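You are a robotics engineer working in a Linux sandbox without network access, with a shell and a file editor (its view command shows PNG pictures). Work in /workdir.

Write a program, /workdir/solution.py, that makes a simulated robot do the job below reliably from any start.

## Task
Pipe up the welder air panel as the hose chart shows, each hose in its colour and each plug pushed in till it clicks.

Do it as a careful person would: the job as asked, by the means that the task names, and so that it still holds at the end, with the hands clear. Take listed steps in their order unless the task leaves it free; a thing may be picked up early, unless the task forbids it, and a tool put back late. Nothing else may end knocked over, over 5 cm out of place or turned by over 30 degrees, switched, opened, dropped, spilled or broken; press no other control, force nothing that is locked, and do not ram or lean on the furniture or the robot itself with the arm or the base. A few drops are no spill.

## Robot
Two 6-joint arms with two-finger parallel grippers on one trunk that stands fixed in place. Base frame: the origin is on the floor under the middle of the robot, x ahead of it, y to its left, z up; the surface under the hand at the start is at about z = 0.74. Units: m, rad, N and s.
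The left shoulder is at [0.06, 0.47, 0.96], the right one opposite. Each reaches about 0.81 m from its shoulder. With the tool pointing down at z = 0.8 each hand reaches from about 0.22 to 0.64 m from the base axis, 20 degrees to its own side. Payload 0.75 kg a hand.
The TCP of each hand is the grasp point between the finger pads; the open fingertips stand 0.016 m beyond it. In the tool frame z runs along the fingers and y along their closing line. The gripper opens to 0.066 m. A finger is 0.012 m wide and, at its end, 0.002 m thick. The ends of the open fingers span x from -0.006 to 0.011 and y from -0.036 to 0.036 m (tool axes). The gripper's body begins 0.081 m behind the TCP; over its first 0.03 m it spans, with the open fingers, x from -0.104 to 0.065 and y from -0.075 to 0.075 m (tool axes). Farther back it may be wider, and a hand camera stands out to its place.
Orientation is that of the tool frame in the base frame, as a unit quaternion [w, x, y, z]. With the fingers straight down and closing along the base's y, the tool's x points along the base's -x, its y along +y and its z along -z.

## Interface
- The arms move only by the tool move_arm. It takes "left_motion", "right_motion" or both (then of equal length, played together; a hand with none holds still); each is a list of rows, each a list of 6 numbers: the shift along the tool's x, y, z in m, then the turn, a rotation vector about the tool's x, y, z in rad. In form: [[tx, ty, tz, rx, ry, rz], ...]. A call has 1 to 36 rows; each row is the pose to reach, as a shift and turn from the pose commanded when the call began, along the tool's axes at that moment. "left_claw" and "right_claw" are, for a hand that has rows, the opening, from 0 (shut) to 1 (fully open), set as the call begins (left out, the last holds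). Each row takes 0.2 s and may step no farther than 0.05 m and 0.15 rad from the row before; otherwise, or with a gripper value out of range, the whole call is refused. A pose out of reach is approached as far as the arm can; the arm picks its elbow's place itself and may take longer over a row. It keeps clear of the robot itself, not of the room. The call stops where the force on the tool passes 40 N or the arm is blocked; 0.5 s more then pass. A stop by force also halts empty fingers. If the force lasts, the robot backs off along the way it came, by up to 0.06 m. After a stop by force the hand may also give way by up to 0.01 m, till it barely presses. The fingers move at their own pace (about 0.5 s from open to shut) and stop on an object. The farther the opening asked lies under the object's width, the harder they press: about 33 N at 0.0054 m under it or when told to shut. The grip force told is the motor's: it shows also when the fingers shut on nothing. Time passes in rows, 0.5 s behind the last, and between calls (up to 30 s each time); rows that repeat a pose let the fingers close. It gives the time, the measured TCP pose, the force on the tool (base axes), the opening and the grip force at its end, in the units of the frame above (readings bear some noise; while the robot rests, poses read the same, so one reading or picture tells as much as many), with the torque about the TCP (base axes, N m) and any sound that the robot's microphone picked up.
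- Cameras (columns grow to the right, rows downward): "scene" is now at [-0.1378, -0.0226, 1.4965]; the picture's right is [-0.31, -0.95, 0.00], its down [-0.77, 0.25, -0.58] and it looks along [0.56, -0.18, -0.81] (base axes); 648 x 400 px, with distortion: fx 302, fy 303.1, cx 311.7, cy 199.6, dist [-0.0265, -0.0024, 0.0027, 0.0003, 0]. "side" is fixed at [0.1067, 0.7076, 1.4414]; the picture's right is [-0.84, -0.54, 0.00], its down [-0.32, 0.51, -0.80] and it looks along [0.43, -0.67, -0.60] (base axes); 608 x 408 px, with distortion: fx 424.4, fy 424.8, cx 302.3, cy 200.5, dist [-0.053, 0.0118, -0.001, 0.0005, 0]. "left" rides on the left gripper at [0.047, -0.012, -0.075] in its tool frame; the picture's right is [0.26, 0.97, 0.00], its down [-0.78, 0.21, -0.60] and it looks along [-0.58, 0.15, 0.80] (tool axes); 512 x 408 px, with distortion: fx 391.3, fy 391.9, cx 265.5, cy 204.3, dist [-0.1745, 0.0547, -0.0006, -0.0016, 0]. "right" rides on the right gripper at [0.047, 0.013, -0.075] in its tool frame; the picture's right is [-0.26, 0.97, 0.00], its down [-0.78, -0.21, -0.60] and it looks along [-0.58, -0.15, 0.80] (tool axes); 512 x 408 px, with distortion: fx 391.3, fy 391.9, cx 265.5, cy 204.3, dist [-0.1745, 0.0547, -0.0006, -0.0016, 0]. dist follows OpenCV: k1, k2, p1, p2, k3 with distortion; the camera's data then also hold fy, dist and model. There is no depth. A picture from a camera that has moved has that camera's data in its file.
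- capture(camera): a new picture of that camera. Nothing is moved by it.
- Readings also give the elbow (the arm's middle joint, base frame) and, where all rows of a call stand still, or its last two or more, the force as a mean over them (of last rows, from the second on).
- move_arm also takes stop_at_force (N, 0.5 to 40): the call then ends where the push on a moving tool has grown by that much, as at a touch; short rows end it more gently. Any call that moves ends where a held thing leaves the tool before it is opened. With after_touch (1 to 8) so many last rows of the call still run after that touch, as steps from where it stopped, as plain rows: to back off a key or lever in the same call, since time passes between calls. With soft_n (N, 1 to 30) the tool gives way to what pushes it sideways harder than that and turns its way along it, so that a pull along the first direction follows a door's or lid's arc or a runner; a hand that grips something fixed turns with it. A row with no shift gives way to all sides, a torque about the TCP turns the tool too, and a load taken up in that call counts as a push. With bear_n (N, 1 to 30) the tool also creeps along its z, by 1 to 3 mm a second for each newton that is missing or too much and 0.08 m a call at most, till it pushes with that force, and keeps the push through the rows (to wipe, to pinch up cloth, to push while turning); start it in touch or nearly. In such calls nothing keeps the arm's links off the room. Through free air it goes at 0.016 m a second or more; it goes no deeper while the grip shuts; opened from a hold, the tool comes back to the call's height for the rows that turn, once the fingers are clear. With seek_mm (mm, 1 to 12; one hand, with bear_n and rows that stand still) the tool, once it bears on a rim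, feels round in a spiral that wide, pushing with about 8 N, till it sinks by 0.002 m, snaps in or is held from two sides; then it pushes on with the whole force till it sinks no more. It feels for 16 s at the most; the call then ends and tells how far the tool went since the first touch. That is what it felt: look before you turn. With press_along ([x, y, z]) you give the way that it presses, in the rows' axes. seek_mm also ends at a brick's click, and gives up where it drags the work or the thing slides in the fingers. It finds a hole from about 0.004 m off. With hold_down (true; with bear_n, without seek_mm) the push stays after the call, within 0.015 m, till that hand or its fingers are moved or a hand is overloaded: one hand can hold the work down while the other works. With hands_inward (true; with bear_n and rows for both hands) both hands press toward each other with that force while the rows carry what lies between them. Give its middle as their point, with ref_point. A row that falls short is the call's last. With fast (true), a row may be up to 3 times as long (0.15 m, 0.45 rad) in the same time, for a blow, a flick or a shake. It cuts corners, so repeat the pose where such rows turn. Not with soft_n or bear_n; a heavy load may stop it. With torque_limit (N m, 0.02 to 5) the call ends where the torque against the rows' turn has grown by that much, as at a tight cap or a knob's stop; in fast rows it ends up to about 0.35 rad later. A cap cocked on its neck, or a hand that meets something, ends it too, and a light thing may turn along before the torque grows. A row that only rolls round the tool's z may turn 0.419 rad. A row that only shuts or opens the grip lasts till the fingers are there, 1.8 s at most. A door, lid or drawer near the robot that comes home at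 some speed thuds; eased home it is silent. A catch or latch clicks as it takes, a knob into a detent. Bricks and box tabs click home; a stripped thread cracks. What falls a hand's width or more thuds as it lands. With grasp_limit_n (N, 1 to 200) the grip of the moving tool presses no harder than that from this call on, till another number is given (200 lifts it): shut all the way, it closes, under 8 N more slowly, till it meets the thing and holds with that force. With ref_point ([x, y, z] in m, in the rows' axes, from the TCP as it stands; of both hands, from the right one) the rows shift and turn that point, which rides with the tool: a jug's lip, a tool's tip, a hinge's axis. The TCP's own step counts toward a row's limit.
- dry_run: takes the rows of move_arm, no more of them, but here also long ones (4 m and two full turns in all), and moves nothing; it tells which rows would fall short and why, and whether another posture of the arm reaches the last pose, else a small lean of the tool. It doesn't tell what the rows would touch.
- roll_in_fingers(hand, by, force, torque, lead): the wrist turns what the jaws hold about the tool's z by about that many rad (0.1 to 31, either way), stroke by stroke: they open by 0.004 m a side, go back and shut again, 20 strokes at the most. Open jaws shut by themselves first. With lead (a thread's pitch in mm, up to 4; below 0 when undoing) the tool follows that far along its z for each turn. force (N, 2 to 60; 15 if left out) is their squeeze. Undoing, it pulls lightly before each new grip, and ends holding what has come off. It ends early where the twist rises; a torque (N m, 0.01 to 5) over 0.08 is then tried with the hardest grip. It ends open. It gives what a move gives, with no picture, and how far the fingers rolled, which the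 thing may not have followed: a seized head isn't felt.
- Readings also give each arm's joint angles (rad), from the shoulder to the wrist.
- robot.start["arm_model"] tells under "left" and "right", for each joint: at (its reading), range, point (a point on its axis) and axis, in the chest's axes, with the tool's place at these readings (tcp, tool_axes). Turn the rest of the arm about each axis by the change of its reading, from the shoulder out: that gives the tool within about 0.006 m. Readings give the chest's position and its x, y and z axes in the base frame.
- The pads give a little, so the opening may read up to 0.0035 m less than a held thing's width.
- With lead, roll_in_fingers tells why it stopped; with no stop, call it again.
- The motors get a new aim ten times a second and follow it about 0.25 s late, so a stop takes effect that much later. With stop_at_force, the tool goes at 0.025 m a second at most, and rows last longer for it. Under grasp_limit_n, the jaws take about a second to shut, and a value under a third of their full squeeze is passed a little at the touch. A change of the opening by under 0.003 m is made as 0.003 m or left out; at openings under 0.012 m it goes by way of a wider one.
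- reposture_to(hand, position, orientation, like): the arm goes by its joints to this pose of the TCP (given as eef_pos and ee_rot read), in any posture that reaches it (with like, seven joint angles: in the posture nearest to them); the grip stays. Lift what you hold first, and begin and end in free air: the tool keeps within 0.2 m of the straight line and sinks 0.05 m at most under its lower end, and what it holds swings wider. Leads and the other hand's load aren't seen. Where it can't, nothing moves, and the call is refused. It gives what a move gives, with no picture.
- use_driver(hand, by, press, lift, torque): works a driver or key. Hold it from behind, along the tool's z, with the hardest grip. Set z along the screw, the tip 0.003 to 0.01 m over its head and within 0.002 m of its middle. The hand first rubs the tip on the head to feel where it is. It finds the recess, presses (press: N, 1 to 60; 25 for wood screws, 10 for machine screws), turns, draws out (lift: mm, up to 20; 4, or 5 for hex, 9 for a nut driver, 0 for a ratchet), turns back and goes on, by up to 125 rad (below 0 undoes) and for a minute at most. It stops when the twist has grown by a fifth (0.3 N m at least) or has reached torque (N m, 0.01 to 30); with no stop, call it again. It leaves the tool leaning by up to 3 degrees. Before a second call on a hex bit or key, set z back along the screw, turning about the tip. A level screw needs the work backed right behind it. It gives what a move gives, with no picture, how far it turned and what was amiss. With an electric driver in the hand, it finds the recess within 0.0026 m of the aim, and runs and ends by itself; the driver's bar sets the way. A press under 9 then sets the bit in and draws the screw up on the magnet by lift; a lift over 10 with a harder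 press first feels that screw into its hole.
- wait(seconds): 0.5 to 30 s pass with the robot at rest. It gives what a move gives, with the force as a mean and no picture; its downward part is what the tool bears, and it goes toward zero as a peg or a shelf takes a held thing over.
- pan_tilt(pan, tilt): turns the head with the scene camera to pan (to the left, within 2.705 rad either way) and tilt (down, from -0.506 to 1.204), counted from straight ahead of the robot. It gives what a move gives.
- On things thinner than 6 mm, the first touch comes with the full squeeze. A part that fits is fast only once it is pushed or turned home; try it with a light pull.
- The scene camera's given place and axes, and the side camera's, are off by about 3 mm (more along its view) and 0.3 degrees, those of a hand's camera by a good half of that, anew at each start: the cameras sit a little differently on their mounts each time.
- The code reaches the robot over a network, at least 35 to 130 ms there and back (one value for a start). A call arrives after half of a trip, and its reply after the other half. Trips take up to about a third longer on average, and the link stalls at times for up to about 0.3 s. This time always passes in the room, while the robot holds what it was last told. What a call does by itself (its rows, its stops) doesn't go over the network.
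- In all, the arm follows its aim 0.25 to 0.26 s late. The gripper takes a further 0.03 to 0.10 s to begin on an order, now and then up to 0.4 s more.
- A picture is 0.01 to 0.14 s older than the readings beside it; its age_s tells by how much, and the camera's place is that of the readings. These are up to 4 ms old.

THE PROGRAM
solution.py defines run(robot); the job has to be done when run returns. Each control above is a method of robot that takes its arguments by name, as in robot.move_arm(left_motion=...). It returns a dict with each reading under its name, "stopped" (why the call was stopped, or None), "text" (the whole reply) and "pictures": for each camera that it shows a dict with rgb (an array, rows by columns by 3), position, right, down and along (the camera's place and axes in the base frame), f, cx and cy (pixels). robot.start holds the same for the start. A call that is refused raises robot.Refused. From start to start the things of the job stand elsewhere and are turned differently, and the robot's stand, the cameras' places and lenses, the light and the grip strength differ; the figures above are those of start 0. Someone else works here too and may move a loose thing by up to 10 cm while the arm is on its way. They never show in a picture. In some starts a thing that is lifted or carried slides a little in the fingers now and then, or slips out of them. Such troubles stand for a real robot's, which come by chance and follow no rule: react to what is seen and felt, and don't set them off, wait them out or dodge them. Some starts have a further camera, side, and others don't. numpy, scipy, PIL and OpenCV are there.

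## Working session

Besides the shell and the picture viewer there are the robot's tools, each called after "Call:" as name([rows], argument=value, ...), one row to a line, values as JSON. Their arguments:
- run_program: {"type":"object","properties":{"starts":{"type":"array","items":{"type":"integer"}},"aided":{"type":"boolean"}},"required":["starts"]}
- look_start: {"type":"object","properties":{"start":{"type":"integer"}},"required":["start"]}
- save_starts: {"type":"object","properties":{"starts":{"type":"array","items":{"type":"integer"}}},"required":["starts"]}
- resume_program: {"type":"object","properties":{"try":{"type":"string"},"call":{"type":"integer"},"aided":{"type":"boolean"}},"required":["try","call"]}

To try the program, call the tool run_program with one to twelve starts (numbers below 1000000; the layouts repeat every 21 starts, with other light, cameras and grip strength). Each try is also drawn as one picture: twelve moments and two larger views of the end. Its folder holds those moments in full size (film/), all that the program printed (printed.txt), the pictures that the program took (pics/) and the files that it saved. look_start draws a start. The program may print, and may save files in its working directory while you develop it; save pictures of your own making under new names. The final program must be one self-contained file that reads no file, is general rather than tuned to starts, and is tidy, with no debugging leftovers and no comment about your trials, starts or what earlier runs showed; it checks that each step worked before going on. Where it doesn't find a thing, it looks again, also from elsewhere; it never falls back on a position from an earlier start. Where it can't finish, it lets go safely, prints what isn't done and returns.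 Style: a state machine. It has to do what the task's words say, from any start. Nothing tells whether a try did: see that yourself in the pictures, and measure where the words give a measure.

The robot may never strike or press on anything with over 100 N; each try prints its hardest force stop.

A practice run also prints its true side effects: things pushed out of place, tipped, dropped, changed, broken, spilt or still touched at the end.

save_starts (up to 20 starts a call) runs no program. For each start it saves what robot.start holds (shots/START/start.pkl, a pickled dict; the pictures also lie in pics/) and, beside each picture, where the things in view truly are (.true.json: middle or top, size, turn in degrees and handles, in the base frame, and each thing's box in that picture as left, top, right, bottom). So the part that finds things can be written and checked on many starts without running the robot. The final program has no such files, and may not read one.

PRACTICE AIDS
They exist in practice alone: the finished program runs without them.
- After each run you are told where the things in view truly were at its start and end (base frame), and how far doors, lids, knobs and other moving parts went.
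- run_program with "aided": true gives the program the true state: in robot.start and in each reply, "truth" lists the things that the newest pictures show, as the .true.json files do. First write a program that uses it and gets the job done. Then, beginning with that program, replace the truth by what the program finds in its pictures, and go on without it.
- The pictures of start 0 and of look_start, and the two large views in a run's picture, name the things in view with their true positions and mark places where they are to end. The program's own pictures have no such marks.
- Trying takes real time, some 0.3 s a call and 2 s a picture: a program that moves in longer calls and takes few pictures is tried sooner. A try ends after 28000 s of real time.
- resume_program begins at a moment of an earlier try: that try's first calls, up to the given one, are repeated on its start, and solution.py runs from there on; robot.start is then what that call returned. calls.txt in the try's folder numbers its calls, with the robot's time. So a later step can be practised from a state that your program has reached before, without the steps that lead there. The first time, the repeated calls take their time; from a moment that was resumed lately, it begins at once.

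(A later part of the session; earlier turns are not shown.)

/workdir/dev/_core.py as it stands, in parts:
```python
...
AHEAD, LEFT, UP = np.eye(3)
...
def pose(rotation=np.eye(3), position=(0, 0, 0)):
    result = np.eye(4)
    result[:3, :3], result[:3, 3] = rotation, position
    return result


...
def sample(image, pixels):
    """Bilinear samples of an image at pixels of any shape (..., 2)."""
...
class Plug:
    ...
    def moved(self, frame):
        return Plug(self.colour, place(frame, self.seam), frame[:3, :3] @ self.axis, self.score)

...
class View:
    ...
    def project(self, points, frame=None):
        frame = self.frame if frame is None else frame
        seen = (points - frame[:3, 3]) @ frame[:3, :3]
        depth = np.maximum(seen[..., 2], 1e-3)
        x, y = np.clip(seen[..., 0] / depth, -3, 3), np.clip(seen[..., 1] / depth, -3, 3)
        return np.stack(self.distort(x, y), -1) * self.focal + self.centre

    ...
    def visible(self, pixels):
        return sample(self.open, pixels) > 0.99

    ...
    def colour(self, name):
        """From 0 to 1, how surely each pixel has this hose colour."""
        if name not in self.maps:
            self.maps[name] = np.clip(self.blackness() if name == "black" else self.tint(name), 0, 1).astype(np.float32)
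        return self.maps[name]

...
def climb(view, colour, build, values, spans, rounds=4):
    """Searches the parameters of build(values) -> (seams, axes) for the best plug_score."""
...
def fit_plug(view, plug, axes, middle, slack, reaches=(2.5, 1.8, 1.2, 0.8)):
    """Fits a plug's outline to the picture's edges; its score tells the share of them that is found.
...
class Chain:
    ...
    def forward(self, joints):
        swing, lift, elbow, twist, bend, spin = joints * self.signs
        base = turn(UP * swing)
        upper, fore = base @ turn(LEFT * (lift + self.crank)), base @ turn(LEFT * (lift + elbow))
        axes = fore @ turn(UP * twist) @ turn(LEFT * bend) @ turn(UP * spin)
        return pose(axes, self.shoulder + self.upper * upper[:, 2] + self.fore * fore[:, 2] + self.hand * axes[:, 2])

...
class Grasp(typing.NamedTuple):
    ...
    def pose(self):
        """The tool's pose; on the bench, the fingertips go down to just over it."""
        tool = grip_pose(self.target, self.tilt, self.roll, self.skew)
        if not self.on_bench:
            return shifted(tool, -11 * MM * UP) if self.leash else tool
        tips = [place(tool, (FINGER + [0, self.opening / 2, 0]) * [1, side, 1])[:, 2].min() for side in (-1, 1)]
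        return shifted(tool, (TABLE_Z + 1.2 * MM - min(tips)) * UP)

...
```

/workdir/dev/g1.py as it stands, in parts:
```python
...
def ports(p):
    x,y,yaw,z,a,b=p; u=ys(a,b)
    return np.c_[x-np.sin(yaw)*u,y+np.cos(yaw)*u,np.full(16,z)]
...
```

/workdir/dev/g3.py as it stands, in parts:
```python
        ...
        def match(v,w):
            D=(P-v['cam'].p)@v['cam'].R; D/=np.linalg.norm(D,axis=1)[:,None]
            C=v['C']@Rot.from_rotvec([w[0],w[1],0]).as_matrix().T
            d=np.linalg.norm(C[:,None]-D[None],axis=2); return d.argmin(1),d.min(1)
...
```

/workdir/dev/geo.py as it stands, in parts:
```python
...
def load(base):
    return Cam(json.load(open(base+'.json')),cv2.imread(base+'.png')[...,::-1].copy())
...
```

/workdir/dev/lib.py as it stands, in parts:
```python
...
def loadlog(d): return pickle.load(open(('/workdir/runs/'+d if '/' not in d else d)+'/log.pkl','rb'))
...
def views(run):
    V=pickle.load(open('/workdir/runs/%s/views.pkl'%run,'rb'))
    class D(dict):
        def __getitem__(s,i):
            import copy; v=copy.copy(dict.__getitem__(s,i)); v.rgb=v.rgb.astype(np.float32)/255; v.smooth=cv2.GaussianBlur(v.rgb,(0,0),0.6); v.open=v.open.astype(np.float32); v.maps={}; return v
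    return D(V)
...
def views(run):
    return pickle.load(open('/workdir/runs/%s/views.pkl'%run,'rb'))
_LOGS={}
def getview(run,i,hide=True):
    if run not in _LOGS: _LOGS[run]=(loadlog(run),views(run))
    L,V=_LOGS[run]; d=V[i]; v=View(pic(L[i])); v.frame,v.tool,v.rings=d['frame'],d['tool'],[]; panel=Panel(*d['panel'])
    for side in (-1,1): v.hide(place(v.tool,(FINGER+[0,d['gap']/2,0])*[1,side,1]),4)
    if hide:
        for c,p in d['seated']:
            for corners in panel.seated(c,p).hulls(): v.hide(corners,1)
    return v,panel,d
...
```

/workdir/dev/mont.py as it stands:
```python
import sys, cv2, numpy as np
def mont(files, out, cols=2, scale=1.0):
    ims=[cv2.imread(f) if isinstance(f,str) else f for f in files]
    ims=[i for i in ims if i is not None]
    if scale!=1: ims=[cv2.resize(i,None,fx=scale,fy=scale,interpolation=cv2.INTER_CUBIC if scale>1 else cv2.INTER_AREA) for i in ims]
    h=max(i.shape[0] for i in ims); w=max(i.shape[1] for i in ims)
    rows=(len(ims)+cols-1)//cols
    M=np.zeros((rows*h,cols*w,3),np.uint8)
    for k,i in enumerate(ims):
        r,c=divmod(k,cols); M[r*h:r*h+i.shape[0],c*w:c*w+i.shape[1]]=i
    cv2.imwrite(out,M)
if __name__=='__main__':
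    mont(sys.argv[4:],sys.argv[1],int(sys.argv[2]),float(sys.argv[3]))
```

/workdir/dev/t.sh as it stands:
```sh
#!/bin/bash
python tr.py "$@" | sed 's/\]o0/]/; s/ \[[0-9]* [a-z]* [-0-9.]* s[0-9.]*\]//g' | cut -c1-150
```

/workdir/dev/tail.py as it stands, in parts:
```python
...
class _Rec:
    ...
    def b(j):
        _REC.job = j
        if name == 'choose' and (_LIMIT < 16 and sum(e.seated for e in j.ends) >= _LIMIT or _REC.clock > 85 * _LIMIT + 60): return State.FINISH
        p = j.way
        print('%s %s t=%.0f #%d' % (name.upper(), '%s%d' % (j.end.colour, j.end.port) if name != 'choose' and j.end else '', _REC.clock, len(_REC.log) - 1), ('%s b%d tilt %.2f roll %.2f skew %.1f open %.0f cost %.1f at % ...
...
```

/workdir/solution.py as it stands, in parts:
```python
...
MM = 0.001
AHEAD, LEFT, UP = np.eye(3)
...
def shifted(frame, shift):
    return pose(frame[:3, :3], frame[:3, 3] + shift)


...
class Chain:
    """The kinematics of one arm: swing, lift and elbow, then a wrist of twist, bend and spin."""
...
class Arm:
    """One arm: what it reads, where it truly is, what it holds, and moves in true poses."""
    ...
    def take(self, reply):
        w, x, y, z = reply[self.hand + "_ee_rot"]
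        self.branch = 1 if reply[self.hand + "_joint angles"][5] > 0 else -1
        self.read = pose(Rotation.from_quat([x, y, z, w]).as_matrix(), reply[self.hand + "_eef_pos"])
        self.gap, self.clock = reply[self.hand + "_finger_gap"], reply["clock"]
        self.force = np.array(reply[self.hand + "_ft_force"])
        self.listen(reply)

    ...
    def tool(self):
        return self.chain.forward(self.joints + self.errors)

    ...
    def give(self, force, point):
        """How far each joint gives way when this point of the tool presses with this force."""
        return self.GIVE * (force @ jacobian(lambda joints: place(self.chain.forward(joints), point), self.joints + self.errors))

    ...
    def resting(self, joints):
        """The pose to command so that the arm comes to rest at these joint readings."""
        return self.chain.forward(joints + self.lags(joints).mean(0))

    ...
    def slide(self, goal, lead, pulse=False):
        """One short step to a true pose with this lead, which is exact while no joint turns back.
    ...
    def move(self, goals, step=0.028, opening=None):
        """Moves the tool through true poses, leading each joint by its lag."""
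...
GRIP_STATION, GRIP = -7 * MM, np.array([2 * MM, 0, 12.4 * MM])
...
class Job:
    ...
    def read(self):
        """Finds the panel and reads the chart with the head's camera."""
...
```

```bash
cd /workdir/dev; cat > mk50.py <<'E'
from lib import *
run,hand=sys.argv[1],sys.argv[2]; body=open(sys.argv[3]).read()
st=loadlog(run)[0][2]
am=json.loads(json.dumps(st['arm_model'],default=lambda a:np.asarray(a).tolist()))
s=''.join(open(f).read() for f in sorted(glob.glob('/workdir/src/[a-z]_*.py')))
s+='''
_AM=%r
_CHEST=%r
_HAND=%r
def _arm(robot):
    a=Arm.__new__(Arm); a.robot,a.hand=robot,_HAND; a.side=1 if _HAND=='left' else -1
    a.chain=Chain(_AM[_HAND],_CHEST,a.side); a.calibration=a.held=None; a.clicked=False
    a.take(robot.start); a.aim,a.astray=a.resting(a.joints),True
    return a
'''%(am,list(st['chest position']),hand)+body
open('/workdir/solution.py','w').write(s); compile(s,'s','exec')
E
cat > x50.py <<'E'
def run(robot):
    arm=_arm(robot); tip=np.linalg.inv(arm.tool)[:3,:3]@np.array([0.035,0,0])+GRIP
    def show(t,r): print(t,'heard',r.get('heard'),'|',str(r['stopped'])[:18],np.round(arm.tool[:3,3]*1000,1),np.round(arm.force,1),round(arm.gap*1000,1),[l for l in r['text'].split(chr(10)) if 'stops so' in l])
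    show('rest',arm.move([arm.tool]))
    origin,lead=arm.tool,arm.lead
    for f in (48,55,62,70,78):
        show('push %d'%f,arm.slide(origin,lead+arm.give(f*AHEAD,tip),True))
        if arm.clicked: break
    arm.move([shifted(arm.tool,-1.5*MM*AHEAD)]); origin,lead=arm.tool,arm.lead
    for f in (8,14,22,30,38,46):
        show('pull %d'%f,arm.slide(shifted(origin,-4*MM*AHEAD),lead+arm.give(-f*AHEAD,tip)))
        if (origin-arm.tool)[0,3]>0.012: break
E
python mk50.py 022_start111 left x50.py
```

```text
(no output)
```

Call:
resume_program(try="022_start111", call=168)

```text
start 111: the program ran to its end; ended at 271 s after 7 calls; force stops 2, the hardest at 40 N; side effects: air pluga is still touched; picture: runs/023_start111/film.png
truly, at the start (base frame, m): blue air hose middle [0.324, 0.179, 0.744]; blue hose plug middle [0.435, 0.201, 0.748], turned -91.0 degrees; blue hose plug middle [0.435, 0.153, 0.748], turned -91.0 degrees; red air hose middle [0.283, 0.332, 0.744]; red hose plug middle [0.396, 0.32, 0.748], turned -108.0 degrees; red hose plug middle [0.381, 0.275, 0.748], turned -108.0 degrees; yellow air hose middle [0.397, 0.081, 0.744]; yellow hose plug middle [0.508, 0.104, 0.748], turned -91.0 degrees; yellow hose plug middle [0.507, 0.056, 0.748], turned -91.0 degrees; black air hose middle [0.388, -0.097, 0.744]; black hose plug middle [0.501, -0.082, 0.748], turned -95.0 degrees; black hose plug middle [0.497, -0.13, 0.748], turned -95.0 degrees; green air hose middle [0.302, 0.002, 0.744]; green hose plug middle [0.415, 0.002, 0.748], turned -102.0 degrees; green hose plug middle [0.405, -0.045, 0.748], turned -102.0 degrees; yellow air hose middle [0.307, -0.292, 0.747]
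truly, at the end (base frame, m): blue air hose middle [0.301, 0.448, 0.744]; blue hose plug middle [0.411, 0.469, 0.748], turned -90.0 degrees; blue hose plug middle [0.411, 0.449, 0.748], turned -79.0 degrees; red air hose middle [0.42, 0.215, 0.769]; red hose plug middle [0.517, 0.251, 0.784], turned -92.0 degrees; red hose plug middle [0.538, 0.205, 0.79], turned -90.0 degrees; yellow air hose middle [0.397, 0.081, 0.744]; yellow hose plug middle [0.508, 0.104, 0.748], turned -91.0 degrees; yellow hose plug middle [0.507, 0.056, 0.748], turned -91.0 degrees; black air hose middle [0.388, -0.101, 0.744]; black hose plug middle [0.501, -0.082, 0.748], turned -93.0 degrees; black hose plug middle [0.497, -0.13, 0.748], turned -92.0 degrees; green air hose middle [0.303, -0.218, 0.747]; green hose plug middle [0.412, -0.204, 0.748], turned 108.0 degrees; green hose plug middle [0.409, -0.185, 0.748], turned 96.0 degrees; yellow air hose middle [0.307, -0.292, 0.747]
rest heard None | None [528.  262.8 801.8] [-2.8  1.7  0.2] 14.6 ['stops so far: 2, the hardest at 40 N']
push 48 heard snap | None [529.  263.  801.8] [-6.   1.2  3.1] 14.6 ['stops so far: 2, the hardest at 40 N']
pull 8 heard None | None [528.6 263.2 801.9] [22.5 -5.7 -7. ] 14.6 ['stops so far: 2, the hardest at 40 N']
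pull 14 heard None | None [528.1 263.1 802.1] [29.7 -6.7 -9. ] 14.6 ['stops so far: 2, the hardest at 40 N']
pull 22 heard None | None [526.8 263.1 802.1] [29.7 -5.5 -5.2] 14.6 ['stops so far: 2, the hardest at 40 N']
pull 30 heard pop | None [509. 255. 795.] [ 4.5 -3.  -0.3] 14.7 ['stops so far: 2, the hardest at 40 N']
```

```bash
cd /workdir/dev; cat > s3.py <<'E'
import re,glob,sys,collections
import numpy as np
# first-hold pushes per run: at which pulse the click came
for f in sorted(sum([glob.glob('/workdir/runs/%s_start*/trace.txt'%r) for r in sys.argv[1:]],[]),key=lambda f:int(f.split('start')[1].split('/')[0])):
    out=[]; st=None; cur=None; ev=''
    for l in open(f):
        m=re.match(r'([A-Z_]+) (\w*) t=',l)
        if m:
            if st=='PUSH' and cur: out.append(cur)
            st=m.group(1); cur=[] if st=='PUSH' else None; ev=''; continue
        if st!='PUSH': continue
        if 'move_arm' in l: ev=('!' if 'snap' in l else '')+('s' if 'stopped' in l else '')
        m=re.match(r'\s+push tip \[(\S+) .* f (\S+)',l)
        if m: cur.append((float(m.group(1)),int(m.group(2)),ev)); ev=''
    print(f.split('/')[3][9:],' '.join('%d%s'%(c[-1][1],c[-1][2]) if '!' in c[-1][2] else '(%d%s:%.0f)'%(c[-1][1],c[-1][2],c[-1][0]) for c in out).replace('!',''))
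E
python s3.py 020 022; sed -n 127,131p ../runs/022_start111/calls.txt
```

```text
90 41 (41:9) (48:16) (41:16) 41 32 32 32 41 32 32 (41s:16) 27 41 41 41 41s 41 32
91 32 41 32 (41:16) 37 32 41 32 32 32 (41:15) 27 24 32 24 32 41 24 (41:19) 37
92 41 24 32 32 (41:15) 27 41 (41:14) 37 41 32 24 32 (41s:14) 37 32 24 32 41 41 (41:14) 48
93 (41s:8) 37s 32 (41s:11) 37s 24 41 24 41s 41 24 24 32 41 32 32 24 32 24 32 (41:16) (48s:16)
94 41 41 32 32 32 32 24 24 24 32 41 32 24 24 24 24
95 32 32 32 41 41 41 32 32 (41s:15) 37 24 24 41 24 41 32 24 41
96 (41:16) 27 41s 32 41 24 41 24 32 24 (41:17) 48 41 32 32 24
97 24 32 32 41 24 24 41 41 32 32 32 24 24 41 24 32
98 41 32 32 32 41 32 32 24 (41:16) 37 41s 24 41 41 32 41 32 24 41 32 32
99 41 32 41 32 32 32 41 (41:16) 27 24 24 32 24 24 41 24 32
100 32 24 (41:17) 27 32 32 32 (41:15) 27 41 32 32 41 (41:16) 27 32 32 41 32 32 32
101 24 24 24 (41:19) 37 32 41 24 32 32s (41:15) 27 (41:16) 27 (41s:13) 48 32 24 41s 32
102 24 24 32 32 32 41 (41s:14) 37 (41:17) 27 24 32 32 24 32 32 41 32 32
103 32 41 24 32 32 (41:13) 37 41s (41s:15) 37 24 32 41 41 32 41 32 41
104 32 41 41s 41 (41:16) 37 41 (41:15) 37 32 24 32 41 32 32 32 32 24 32
105 32 41 32 (41s:13) 48 41 32 32 24 (41:17) (48s:17) 41s 32 (41s:14) 37 32 (41:17) 27 24 24 32 (41s:14) 37
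106 41 32 24 32 24 32 41 32 41 32 32 32 41 32 32 24 24 32
107 24 32 32 32 32 32 41s 41 (41:15) 37 32 41s 24 41 24 24 24 32 (41s:15) 37 24 41
108 41 32 32 32 24 (41:17) 27 (41:14) 41s 32 24 41 (41:14) 24 32 32 32 24 32
109 32 41 32 (41s:14) (48s:16) 37 41 32 41 41 41s 41 41s 24 32 41 24 24 24 24
110 (41:14) 37s (41:13) 41 41 41 32 (41:16) 27 (41:17) 48 24 32 41 41 (41:16) 37 32 32 (41:16) 27 41 41
111 32 (41s:15) (48:18) (48s:17) 32 32 (41s:14) 37 32 (41:15) 37 (41s:17) 24
112 41 41 24 41 41 41 41 24 32 41 32 24 24 32 32 32 24 32
113 41 (41:15) 27 24 41 41 24 41 32 32 24 32 41 24 32 (41:15) (48s:16) 32 41
127 215.1 s move_arm
128 215.9 s move_arm
129 216.6 s move_arm
130 217.4 s move_arm
131 219.2 s move_arm
```

```bash
cd /workdir/dev; cat > x51.py <<'E'
def run(robot):
    arm=_arm(robot); tip=np.linalg.inv(arm.tool)[:3,:3]@np.array([0.035,0,0])+GRIP
    x0=arm.tool[:3,3].copy()
    def show(t,r): print(t,'heard',r.get('heard'),'|',str(r['stopped'])[:18],np.round((arm.tool[:3,3]-x0)*1000,1),np.round(arm.force,1),round(arm.gap*1000,1),[l for l in r['text'].split(chr(10)) if 'stops so' in l])
    origin,lead=arm.tool,arm.lead
    print('give 40', (arm.chain.forward(arm.joints+arm.give(40*AHEAD,tip))-arm.tool)[:3,3]*1000)
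    for f in (24,32,41):
        show('push %d'%f,arm.slide(shifted(origin,7*MM*AHEAD),lead+arm.give(f*AHEAD,tip),True))
        if arm.clicked: return
    for f in (45,48,48,52,52,56,60):
        show('push %d'%f,arm.slide(shifted(origin,((arm.tool-origin)[0,3]+1*MM)*AHEAD),lead+arm.give(f*AHEAD,tip),True))
        if arm.clicked: break
E
python mk50.py 022_start111 left x51.py
```

```text
(no output)
```

Call:
resume_program(try="022_start111", call=130)

```text
start 111: the program ran to its end; ended at 225 s after 5 calls; force stops 2, the hardest at 40 N; side effects: air pluga is still touched; picture: runs/024_start111/film.png
truly, at the start (base frame, m): blue air hose middle [0.324, 0.179, 0.744]; blue hose plug middle [0.435, 0.201, 0.748], turned -91.0 degrees; blue hose plug middle [0.435, 0.153, 0.748], turned -91.0 degrees; red air hose middle [0.283, 0.332, 0.744]; red hose plug middle [0.396, 0.32, 0.748], turned -108.0 degrees; red hose plug middle [0.381, 0.275, 0.748], turned -108.0 degrees; yellow air hose middle [0.397, 0.081, 0.744]; yellow hose plug middle [0.508, 0.104, 0.748], turned -91.0 degrees; yellow hose plug middle [0.507, 0.056, 0.748], turned -91.0 degrees; black air hose middle [0.388, -0.097, 0.744]; black hose plug middle [0.501, -0.082, 0.748], turned -95.0 degrees; black hose plug middle [0.497, -0.13, 0.748], turned -95.0 degrees; green air hose middle [0.302, 0.002, 0.744]; green hose plug middle [0.415, 0.002, 0.748], turned -102.0 degrees; green hose plug middle [0.405, -0.045, 0.748], turned -102.0 degrees; yellow air hose middle [0.307, -0.292, 0.747]
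truly, at the end (base frame, m): blue air hose middle [0.301, 0.448, 0.744]; blue hose plug middle [0.411, 0.469, 0.748], turned -90.0 degrees; blue hose plug middle [0.411, 0.449, 0.748], turned -79.0 degrees; red air hose middle [0.429, 0.232, 0.777]; red hose plug middle [0.538, 0.259, 0.791], turned -90.0 degrees; red hose plug middle [0.538, 0.205, 0.79], turned -90.0 degrees; yellow air hose middle [0.397, 0.081, 0.744]; yellow hose plug middle [0.508, 0.104, 0.748], turned -91.0 degrees; yellow hose plug middle [0.507, 0.056, 0.748], turned -91.0 degrees; black air hose middle [0.388, -0.101, 0.744]; black hose plug middle [0.501, -0.082, 0.748], turned -93.0 degrees; black hose plug middle [0.497, -0.13, 0.748], turned -92.0 degrees; green air hose middle [0.303, -0.218, 0.747]; green hose plug middle [0.412, -0.204, 0.748], turned 108.0 degrees; green hose plug middle [0.409, -0.185, 0.748], turned 96.0 degrees; yellow air hose middle [0.307, -0.292, 0.747]
give 40 [26.57949862 10.24850945 23.76710862]
push 24 heard None | None [ 6.9  0.7 -1. ] [ 7.  -6.4  1.4] 14.4 []
push 32 heard None | stopped in row 3 ( [ 9.8  0.8 -0.6] [1.9 1.3 2.1] 14.6 ['stops so far: 1, the hardest at 40 N']
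push 41 heard None | None [ 9.8  0.8 -0.6] [ 3.2 -1.7  2.2] 14.6 ['stops so far: 1, the hardest at 40 N']
push 45 heard None | None [10.   0.8 -0.6] [-1.4  1.1  1.1] 14.6 ['stops so far: 1, the hardest at 40 N']
push 48 heard snap | stopped in row 4 ( [11.   1.1 -0.6] [-3.6  2.2  1.5] 14.6 ['stops so far: 2, the hardest at 40 N']
```

```bash
cd /workdir/dev; cat > x52.py <<'E'
def run(robot):
    arm=_arm(robot); tip=np.linalg.inv(arm.tool)[:3,:3]@np.array([0.035,0,0])+GRIP
    x0=arm.tool[:3,3].copy()
    def show(t,r): print(t,'heard',r.get('heard'),'|',str(r['stopped'])[:18],np.round((arm.tool[:3,3]-x0)*1000,1),np.round(arm.force,1),round(arm.gap*1000,1),[l for l in r['text'].split(chr(10)) if 'stops so' in l])
    origin,lead=arm.tool,arm.lead
    for f in (6,12,16,20,24,27,30,30,33,36,36,39,42):
        r=arm.slide(shifted(origin,7*MM*AHEAD),lead+arm.give(f*AHEAD,tip)); show('hold %d'%f,r)
        if arm.clicked: return
        if r['stopped']: break
    for f in (58,64,70):
        show('push %d'%f,arm.slide(shifted(origin,((arm.tool-origin)[0,3]+1*MM)*AHEAD),lead+arm.give(f*AHEAD,tip),True))
        if arm.clicked: break
E
python mk50.py 022_start111 left x52.py
```

```text
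(no output)
```

Call:
resume_program(try="022_start111", call=130)

```text
start 111: the program ran to its end; ended at 226 s after 10 calls; force stops 2, the hardest at 40 N; side effects: air pluga is still touched; picture: runs/025_start111/film.png
truly, at the start (base frame, m): blue air hose middle [0.324, 0.179, 0.744]; blue hose plug middle [0.435, 0.201, 0.748], turned -91.0 degrees; blue hose plug middle [0.435, 0.153, 0.748], turned -91.0 degrees; red air hose middle [0.283, 0.332, 0.744]; red hose plug middle [0.396, 0.32, 0.748], turned -108.0 degrees; red hose plug middle [0.381, 0.275, 0.748], turned -108.0 degrees; yellow air hose middle [0.397, 0.081, 0.744]; yellow hose plug middle [0.508, 0.104, 0.748], turned -91.0 degrees; yellow hose plug middle [0.507, 0.056, 0.748], turned -91.0 degrees; black air hose middle [0.388, -0.097, 0.744]; black hose plug middle [0.501, -0.082, 0.748], turned -95.0 degrees; black hose plug middle [0.497, -0.13, 0.748], turned -95.0 degrees; green air hose middle [0.302, 0.002, 0.744]; green hose plug middle [0.415, 0.002, 0.748], turned -102.0 degrees; green hose plug middle [0.405, -0.045, 0.748], turned -102.0 degrees; yellow air hose middle [0.307, -0.292, 0.747]
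truly, at the end (base frame, m): blue air hose middle [0.301, 0.448, 0.744]; blue hose plug middle [0.411, 0.469, 0.748], turned -90.0 degrees; blue hose plug middle [0.411, 0.449, 0.748], turned -79.0 degrees; red air hose middle [0.428, 0.232, 0.777]; red hose plug middle [0.538, 0.259, 0.791], turned -90.0 degrees; red hose plug middle [0.538, 0.205, 0.79], turned -90.0 degrees; yellow air hose middle [0.397, 0.081, 0.744]; yellow hose plug middle [0.508, 0.104, 0.748], turned -91.0 degrees; yellow hose plug middle [0.507, 0.056, 0.748], turned -91.0 degrees; black air hose middle [0.388, -0.101, 0.744]; black hose plug middle [0.501, -0.082, 0.748], turned -93.0 degrees; black hose plug middle [0.497, -0.13, 0.748], turned -92.0 degrees; green air hose middle [0.303, -0.218, 0.747]; green hose plug middle [0.412, -0.204, 0.748], turned 108.0 degrees; green hose plug middle [0.409, -0.185, 0.748], turned 96.0 degrees; yellow air hose middle [0.307, -0.292, 0.747]
hold 6 heard None | None [ 5.2  0.3 -0.6] [-26.6   8.6   5.3] 14.5 []
hold 12 heard None | None [ 6.   0.2 -0.8] [-26.7   5.6   5.6] 14.4 []
hold 16 heard None | None [ 6.6  0.4 -1.1] [-30.5   5.8   4.4] 14.4 []
hold 20 heard None | None [ 6.7  0.3 -1.2] [-30.8   5.5   2.1] 14.4 []
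hold 24 heard None | None [ 6.9  0.3 -1.2] [-36.7   7.7   2.9] 14.4 []
hold 27 heard None | None [ 7.8 -0.  -1.1] [-32.7   3.6   1.2] 14.5 []
hold 30 heard None | None [ 8.1  0.  -1.1] [-38.2   6.6   1.3] 14.5 []
hold 30 heard None | None [ 8.   0.1 -0.9] [-37.9   7.5   0.2] 14.5 []
hold 33 heard None | stopped in row 1 ( [ 7.9  0.6 -0.7] [-4.7  3.1  1. ] 14.4 ['stops so far: 1, the hardest at 40 N']
push 58 heard snap | stopped in row 4 ( [10.9  0.9 -0.7] [-2.9  3.3  1.1] 14.5 ['stops so far: 2, the hardest at 40 N']
```

```bash
cd /workdir/dev; ./t.sh 018_start66 | grep -n -E 'red[12]|blue[03]|INSPECT|!t' | cut -c1-170; grep -n 'heard' ../runs/018_start66/trace.txt | grep -v snap | head; echo; ./t.sh 017_start54 | grep -n -B2 -A4 pop | cut -c1-200; grep -h -o 'heard: [a-z, ]*' ../runs/0{17,18,20,22}*/trace.txt | sort | uniq -c
```

```text
2:red12 t=62 #23 r 0.00 c0.0 at [-173 -49 8]/1/-0 s0.94 leash 97 >[-140 -488 8] g4.5
3:blue3 t=107 #44 l 0.00 c0.0 at [-87 259 7]/-18/-0 s0.94 leash 97 >[-140 488 8] g4.5
5: !t=184 #84 plan: there is no room for the fingers x5
11: !t=439 #195 grasp: the fingers closed to 21.0 mm
13: !t=466 #209 grasp: the fingers closed to 21.0 mm
15: !t=493 #223 grasp: the fingers closed to 21.1 mm
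18: !t=564 #259 grasp: the fingers closed to 4.3 mm
19: !t=586 #271 plan: there is no room for the fingers x2
26: !t=787 #396 grasp: the fingers closed to 4.2 mm
35: !t=1061 #602 grasp: the fingers closed to 0.0 mm
37: !t=1100 #621 grasp: the fingers closed to 0.0 mm
41:red2 t=1244 #726 l 0.65 r-0.06 k-0.2 o32 c2.6 at [-73 367 7]/-25/0 s0.93 >[-55 365 8] g15.0 {0.7,-0.6>17.1 f32/15!}
42:red1 t=1285 #757 l 0.65 r-0.06 c1.7 at [-28 391 6]/23/1 s0.95 g14.8 {0.5,0.2>15.5 f41/16}
43:red1 t=1321 #788 l 0.55 r0.24 c0.7 at [-12 309 49]/0/-0 s0.88 g14.7 <#796   heard:!> {?,?>18.1 f27/7}
44:blue0 t=1340 #803 l 0.55 r0.12 k0.2 o32 c3.7 at [-109 375 7]/-5/1 s0.98 >[-55 461 8]o1 g15.0 {-0.7,-0.6>17.1 f41/18!}
45:blue3 t=1398 #848 l 0.55 r0.12 k0.2 o32 c11.2 at [-67 241 7]/-30/-5 s0.62 entry [32 -42] g11.8
46: !t=1398 #848 grasp: the fingers closed to 11.8 mm
47:blue3 t=1428 #864 l 0.75 r0.12 k0.4 o37 c15.4 at [-46 237 8]/-29/-3 s0.96 entry [32 -42] g0.0
48: !t=1428 #864 grasp: the fingers closed to 0.0 mm
49:blue3 t=1465 #882 l 0.00 c2.9 at [-28 234 8]/-21/1 s0.93 leash 115 g4.2
50: SET_DOWN blue3 t=1473 #890 <#891   heard: pop>
51:blue3 t=1506 #908 l 0.75 r0.12 k0.2 o32 c13.6 at [-54 338 9]/-9/-16 s0.92 entry [50 -20] g0.0
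52: !t=1506 #908 grasp: the fingers closed to 0.0 mm
53:blue3 t=1535 #924 l 0.85 r-0.06 k-0.2 o32 c11.1 at [-22 356 8]/-31/-8 s0.80 entry [32 42] <#926 stop r1>
54: !t=1535 #924 grasp: the fingers were held up
55: !t=1555 #937 approach: the plug is not where it was x2
56:blue3 t=1602 #953 l 0.00 c2.4 at [-26 349 8]/-33/-12 s0.88 leash 121 g4.5
57: SET_DOWN blue3 t=1608 #959 <#960 stop r19>
58:blue3 t=1637 #974 l 0.75 r0.06 c19.9 at [-34 383 8]/1/-12 s0.82 entry [32 42] g0.0
59: !t=1637 #974 grasp: the fingers closed to 0.0 mm
60:blue3 t=1662 #986 l 0.85 o21 c26.3 at [-33 365 9]/3/-10 s0.74 entry [32 42] g0.0
61: !t=1662 #986 grasp: the fingers closed to 0.0 mm
62:blue3 t=1693 #1004 l 0.00 c0.9 at [-25 358 8]/25/-6 s0.80 leash 97 g4.3
63: SET_DOWN blue3 t=1700 #1011 <#1012   heard: pop>
64:blue3 t=1718 #1018 l 0.55 r0.06 o44 c0.5 at [-111 536 10]/40/7 s0.90 g14.4 {-0.9,0.1>17.8 f41/19!}
65:red15 t=1766 #1054 r b-1 0.75 r-0.06 o21 c10.4 at [-136 -519 9]/-4/2 s0.83 >[-63 -471 8]o1 g14.8 {0.9,-0.8>15.9 f32/14!}
66:red12 t=1806 #1084 r 0.55 c0.0 at [-127 -522 8]/-68/-0 s0.93 g14.7 {0.6,0.1>15.6 f32/14!}
67: INSPECT  t=1836 #1111 [
68:red1 t=1866 #1134 l 0.75 r0.06 k-0.2 o32 c3.3 at [-28 412 7]/34/2 s0.92 g14.8 {-0.3,-0.3>16.4 f37/16!}
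69: !t=1896 #1165 approach: the plug is not where it was x3
70:blue0 t=1953 #1183 l 0.45 r-0.06 k0.2 o49 c3.4 at [-116 295 10]/58/-17 s0.96 g14.4 {0.2,0.1>14.8 f41/18}
71:blue0 t=1989 #1214 l 0.35 r-0.24 o44 c2.5 at [-16 350 49]/2/0 s0.83 g14.4 {?,?>15.7 f48/4 STOP}
72: INSPECT  t=2006 #1230 [
1566:    #891 move_arm  heard: pop
1774:    #1012 move_arm  heard: pop

34- SET_DOWN red12 t=1367 #948
35-red12 t=1401 #965 r 0.00 c37.8 at [-26 -342 8]/-83/0 s0.69 leash 151 g2.7
36: SET_DOWN red12 t=1409 #973 <#974   heard: pop>
     40 heard: pop
    745 heard: snap
     36 heard: snap 
      5 heard: thud
      1 heard: thud 
```

```bash
cd /workdir/dev; ls ../runs/*/log.pkl | tr '\n' ' '; cat > e1.py <<'E'
from lib import *
import re,collections
# ring test on logged views: minimum blue share around ports known to be empty / filled
def shares_(v,panel,port,r=8.3):
    a=np.arange(24)*np.pi/12
    px=v.project(panel.ports[port]+r*MM*(np.outer(np.cos(a),panel.left)+np.outer(np.sin(a),UP)))
    return v.visible(px).all(), np.sort(sample(v.colour('blue'),px))
out=[]
for s in range(102,114):
    run='022_start%d'%s; T=open('/workdir/runs/%s/trace.txt'%run).read()
    first={}
    for m in re.finditer(r'INSERT [a-z]+(\d+) t=\d+ #(\d+)',T): first.setdefault(int(m.group(1)),int(m.group(2)))
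    rings={int(m.group(1)):eval(m.group(2)) for m in re.finditer(r'#(\d+) look rings (\[.*?\])',T)}
    V=views(run)
    for i in list(V)[::2]:
        v,panel,d=getview(run,i,hide=False)
        if d['held']: continue
        seated={p:c for c,p in d['seated']}
        for p in range(16):
            vis,sh=shares_(v,panel,p)
            if not vis: continue
            st='full' if p in seated else 'empty' if i<first.get(p,1e9) else None
            if st: out.append((s,i,p,st,seated.get(p),p in rings[i],np.linalg.norm(v.eye-panel.ports[p]),sh[0],sh[1],sh[2],sh[5]))
    lib_=sys.modules['lib']; lib_._LOGS.clear()
pickle.dump(out,open('/tmp/e1.pkl','wb'))
for st in('empty','full'):
  for near in(0,1):
    A=np.array([o[7:] for o in out if o[3]==st and (o[6]<0.3)==near and (st=='full' or o[5])])
    print(st,'near' if near else 'far',len(A)); print(np.percentile(A,[1,5,10,25,50,90,99,100],axis=0).T.round(2))
E
python e1.py
```

```text
../runs/003_start0/log.pkl ../runs/003_start1/log.pkl ../runs/003_start5/log.pkl ../runs/004_start1/log.pkl ../runs/004_start13/log.pkl ../runs/005_start0/log.pkl ../runs/005_start1/log.pkl ../runs/005_start13/log.pkl ../runs/005_start5/log.pkl ../runs/006_start0/log.pkl ../runs/006_start1/log.pkl ../runs/006_start13/log.pkl ../runs/006_start5/log.pkl ../runs/007_start1/log.pkl ../runs/008_start0/log.pkl ../runs/008_start1/log.pkl ../runs/008_start13/log.pkl ../runs/008_start2/log.pkl ../runs/008_start5/log.pkl ../runs/008_start7/log.pkl ../runs/009_start22/log.pkl ../runs/009_start26/log.pkl ../runs/009_start34/log.pkl ../runs/010_start25/log.pkl ../runs/011_start22/log.pkl ../runs/011_start28/log.pkl ../runs/012_start21/log.pkl ../runs/012_start24/log.pkl ../runs/012_start25/log.pkl ../runs/012_start27/log.pkl ../runs/012_start28/log.pkl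 ../runs/012_start30/log.pkl ../runs/013_start25/log.pkl ../runs/013_start28/log.pkl ../runs/013_start30/log.pkl ../runs/014_start43/log.pkl ../runs/014_start44/log.pkl ../runs/014_start49/log.pkl ../runs/015_start0/log.pkl ../runs/015_start1/log.pkl ../runs/015_start13/log.pkl ../runs/015_start2/log.pkl ../runs/015_start21/log.pkl ../runs/015_start22/log.pkl ../runs/015_start5/log.pkl ../runs/015_start7/log.pkl ../runs/016_start0/log.pkl ../runs/016_start1/log.pkl ../runs/016_start13/log.pkl ../runs/016_start2/log.pkl ../runs/016_start23/log.pkl ../runs/016_start25/log.pkl ../runs/016_start27/log.pkl ../runs/016_start28/log.pkl ../runs/016_start5/log.pkl ../runs/016_start7/log.pkl ../runs/017_start56/log.pkl ../runs/017_start57/log.pkl ../runs/017_start58/log.pkl ../runs/017_start60/log.pkl ../runs/017_start62/log.pkl ../runs/017_start64/log.pkl ../runs/018_start68/log.pkl ../runs/018_start69/log.pkl ../runs/018_start70/log.pkl ../runs/018_start71/log.pkl ../runs/018_start72/log.pkl ../runs/018_start73/log.pkl ../runs/018_start74/log.pkl ../runs/018_start77/log.pkl ../runs/019_start78/log.pkl ../runs/019_start79/log.pkl ../runs/019_start80/log.pkl ../runs/019_start81/log.pkl ../runs/019_start82/log.pkl ../runs/019_start83/log.pkl ../runs/019_start84/log.pkl ../runs/019_start85/log.pkl ../runs/019_start86/log.pkl ../runs/019_start87/log.pkl ../runs/019_start88/log.pkl ../runs/019_start89/log.pkl ../runs/020_start100/log.pkl ../runs/020_start101/log.pkl ../runs/020_start90/log.pkl ../runs/020_start91/log.pkl ../runs/020_start92/log.pkl ../runs/020_start95/log.pkl ../runs/020_start97/log.pkl ../runs/020_start99/log.pkl ../runs/021_start211/log.pkl ../runs/021_start220/log.pkl ../runs/021_start222/log.pkl ../runs/021_start224/log.pkl ../runs/021_start243/log.pkl ../runs/021_start264/log.pkl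 ../runs/021_start285/log.pkl ../runs/021_start306/log.pkl ../runs/021_start327/log.pkl ../runs/022_start102/log.pkl ../runs/022_start103/log.pkl ../runs/022_start104/log.pkl ../runs/022_start105/log.pkl ../runs/022_start106/log.pkl ../runs/022_start107/log.pkl ../runs/022_start108/log.pkl ../runs/022_start109/log.pkl ../runs/022_start110/log.pkl ../runs/022_start111/log.pkl ../runs/022_start112/log.pkl ../runs/022_start113/log.pkl empty far 1388
[[0.2  0.51 0.59 0.71 0.84 0.99 1.   1.  ]
 [0.26 0.57 0.65 0.75 0.87 1.   1.   1.  ]
 [0.3  0.62 0.7  0.81 0.92 1.   1.   1.  ]
 [0.56 0.77 0.86 0.96 1.   1.   1.   1.  ]]
empty near 346
[[0.43 0.63 0.71 0.83 0.93 1.   1.   1.  ]
 [0.5  0.71 0.78 0.88 0.96 1.   1.   1.  ]
 [0.51 0.74 0.82 0.92 0.99 1.   1.   1.  ]
 [0.84 0.96 0.99 1.   1.   1.   1.   1.  ]]
full far 337
[[0.   0.   0.   0.   0.   0.   0.37 0.95]
 [0.   0.   0.   0.   0.   0.   0.41 0.98]
 [0.   0.   0.   0.   0.   0.04 0.45 0.98]
 [0.   0.   0.   0.   0.   0.26 0.65 1.  ]]
full near 279
[[0.   0.   0.   0.   0.   0.   0.   0.04]
 [0.   0.   0.   0.   0.   0.   0.   0.17]
 [0.   0.   0.   0.   0.   0.   0.11 0.25]
 [0.   0.   0.   0.   0.   0.   0.51 0.71]]
```

```bash
cd /workdir/dev; cat > e2.py <<'E'
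from lib import *
import lib as L_
out=pickle.load(open('/tmp/e1.pkl','rb'))
print([o[:5]+(round(o[6],2),round(float(o[7]),2)) for o in out if o[3]=='full' and o[7]>0.4 and o[5]])
def fits(view,colour,panel,port,depths):
    home, axes = panel.seated(colour, port), panel.frame[:3, :3]
    def build(trials): return home.seam + trials @ axes.T, np.tile(home.axis, (len(trials), 1))
    guess = climb(view, colour, build, np.array([-4 * MM, 0, 0]), [9 * MM, 4 * MM, 2 * MM])
    res=[]
    for start in [guess]+[home.moved(pose(position=d*MM*home.axis)) for d in depths]:
        p=fit_plug(view, start, axes, home.seam, [0.01, 3 * MM, 1.5 * MM, 0.03, 0.03])
        d,s,r=(p.seam-home.seam)@axes; res.append((p.score,d/MM,np.hypot(s,r)/MM))
    return np.array(res)
cases=[(o[0],o[1],o[2],o[3],o[6],o[7]) for o in out if o[2] in(5,6) and o[6]<0.36]
cases=[c for c in cases if c[3]=='full']+[c for c in cases if c[3]=='empty'][::2]
for s,lo,hi in((108,395,960),(110,203,600),(111,437,900)):
    run='022_start%d'%s
    for i in [i for i in views(run) if lo<=i<=hi][::3]+[397]*(s==108)+[205]*(s==110):
        v,panel,d=getview(run,i,False); dist=np.linalg.norm(v.eye-panel.ports[6])
        if not d['held'] and dist<0.36 and v.visible(v.project(panel.seated(None,6).seam)): cases.append((s,i,6,'half',dist,0))
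R=[]
for c in sorted(cases):
    run='022_start%d'%c[0]
    if run not in L_._LOGS: L_._LOGS.clear()
    v,panel,d=getview(run,c[1],False)
    if not v.visible(v.project(panel.seated(None,c[2]).seam)): continue
    R.append((c,fits(v,'black',panel,c[2],(0,-4,-8))))
pickle.dump(R,open('/tmp/e2.pkl','wb'))
for st in('full','half','empty'):
  for near in (0,1):
    for name,idx in(('old',[0,1]),('+4',[0,1,2]),('+4,8',[0,1,2,3])):
        S=[]
        for c,r in R:
            if c[3]!=st or (c[4]<0.2)!=near: continue
            r=r[idx]; b=r[r[:,0].argmax()]; ok=r[(r[:,1]>-16)&(r[:,1]<4)&(r[:,2]<3.5)]
            S.append((b[0] if -16<b[1]<4 and b[2]<3.5 else 0, ok[:,0].max(initial=0)))
        S=np.array(S)
        if len(S): print(st,'near' if near else 'far',name,len(S),'hit',(S>0.5).mean(0).round(2),np.percentile(S[:,1],[0,5,25,50,75,95,100]).round(2))
E
time python e2.py
```

```text
[]
full far old 40 hit [0.98 0.98] [0.31 0.6  0.68 0.74 0.76 0.8  0.81]
full far +4 40 hit [0.98 0.98] [0.36 0.6  0.68 0.74 0.76 0.8  0.81]
full far +4,8 40 hit [0.98 0.98] [0.41 0.6  0.68 0.74 0.76 0.8  0.81]
full near old 3 hit [1. 1.] [0.72 0.73 0.74 0.75 0.76 0.76 0.76]
full near +4 3 hit [1. 1.] [0.72 0.73 0.74 0.75 0.76 0.76 0.76]
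full near +4,8 3 hit [1. 1.] [0.72 0.73 0.74 0.75 0.76 0.76 0.76]
half far old 34 hit [0.85 0.85] [0.34 0.41 0.56 0.62 0.7  0.75 0.77]
half far +4 34 hit [1. 1.] [0.53 0.57 0.59 0.63 0.7  0.75 0.77]
half far +4,8 34 hit [1. 1.] [0.56 0.57 0.59 0.64 0.7  0.75 0.77]
half near old 3 hit [0.33 0.33] [0.38 0.38 0.39 0.4  0.56 0.69 0.73]
half near +4 3 hit [1. 1.] [0.61 0.61 0.64 0.67 0.7  0.72 0.73]
half near +4,8 3 hit [1. 1.] [0.61 0.61 0.64 0.67 0.7  0.72 0.73]
empty far old 47 hit [0.02 0.02] [0.   0.   0.32 0.35 0.39 0.47 0.52]
empty far +4 47 hit [0.02 0.02] [0.24 0.3  0.35 0.38 0.4  0.47 0.52]
empty far +4,8 47 hit [0.02 0.02] [0.27 0.32 0.37 0.39 0.42 0.47 0.52]
empty near old 3 hit [0. 0.] [0.3  0.3  0.32 0.34 0.36 0.37 0.38]
empty near +4 3 hit [0. 0.] [0.3  0.3  0.32 0.34 0.36 0.38 0.39]
empty near +4,8 3 hit [0. 0.] [0.3  0.3  0.32 0.34 0.4  0.45 0.46]
real	0m11.072s
user	0m10.924s
sys	0m0.255s
```

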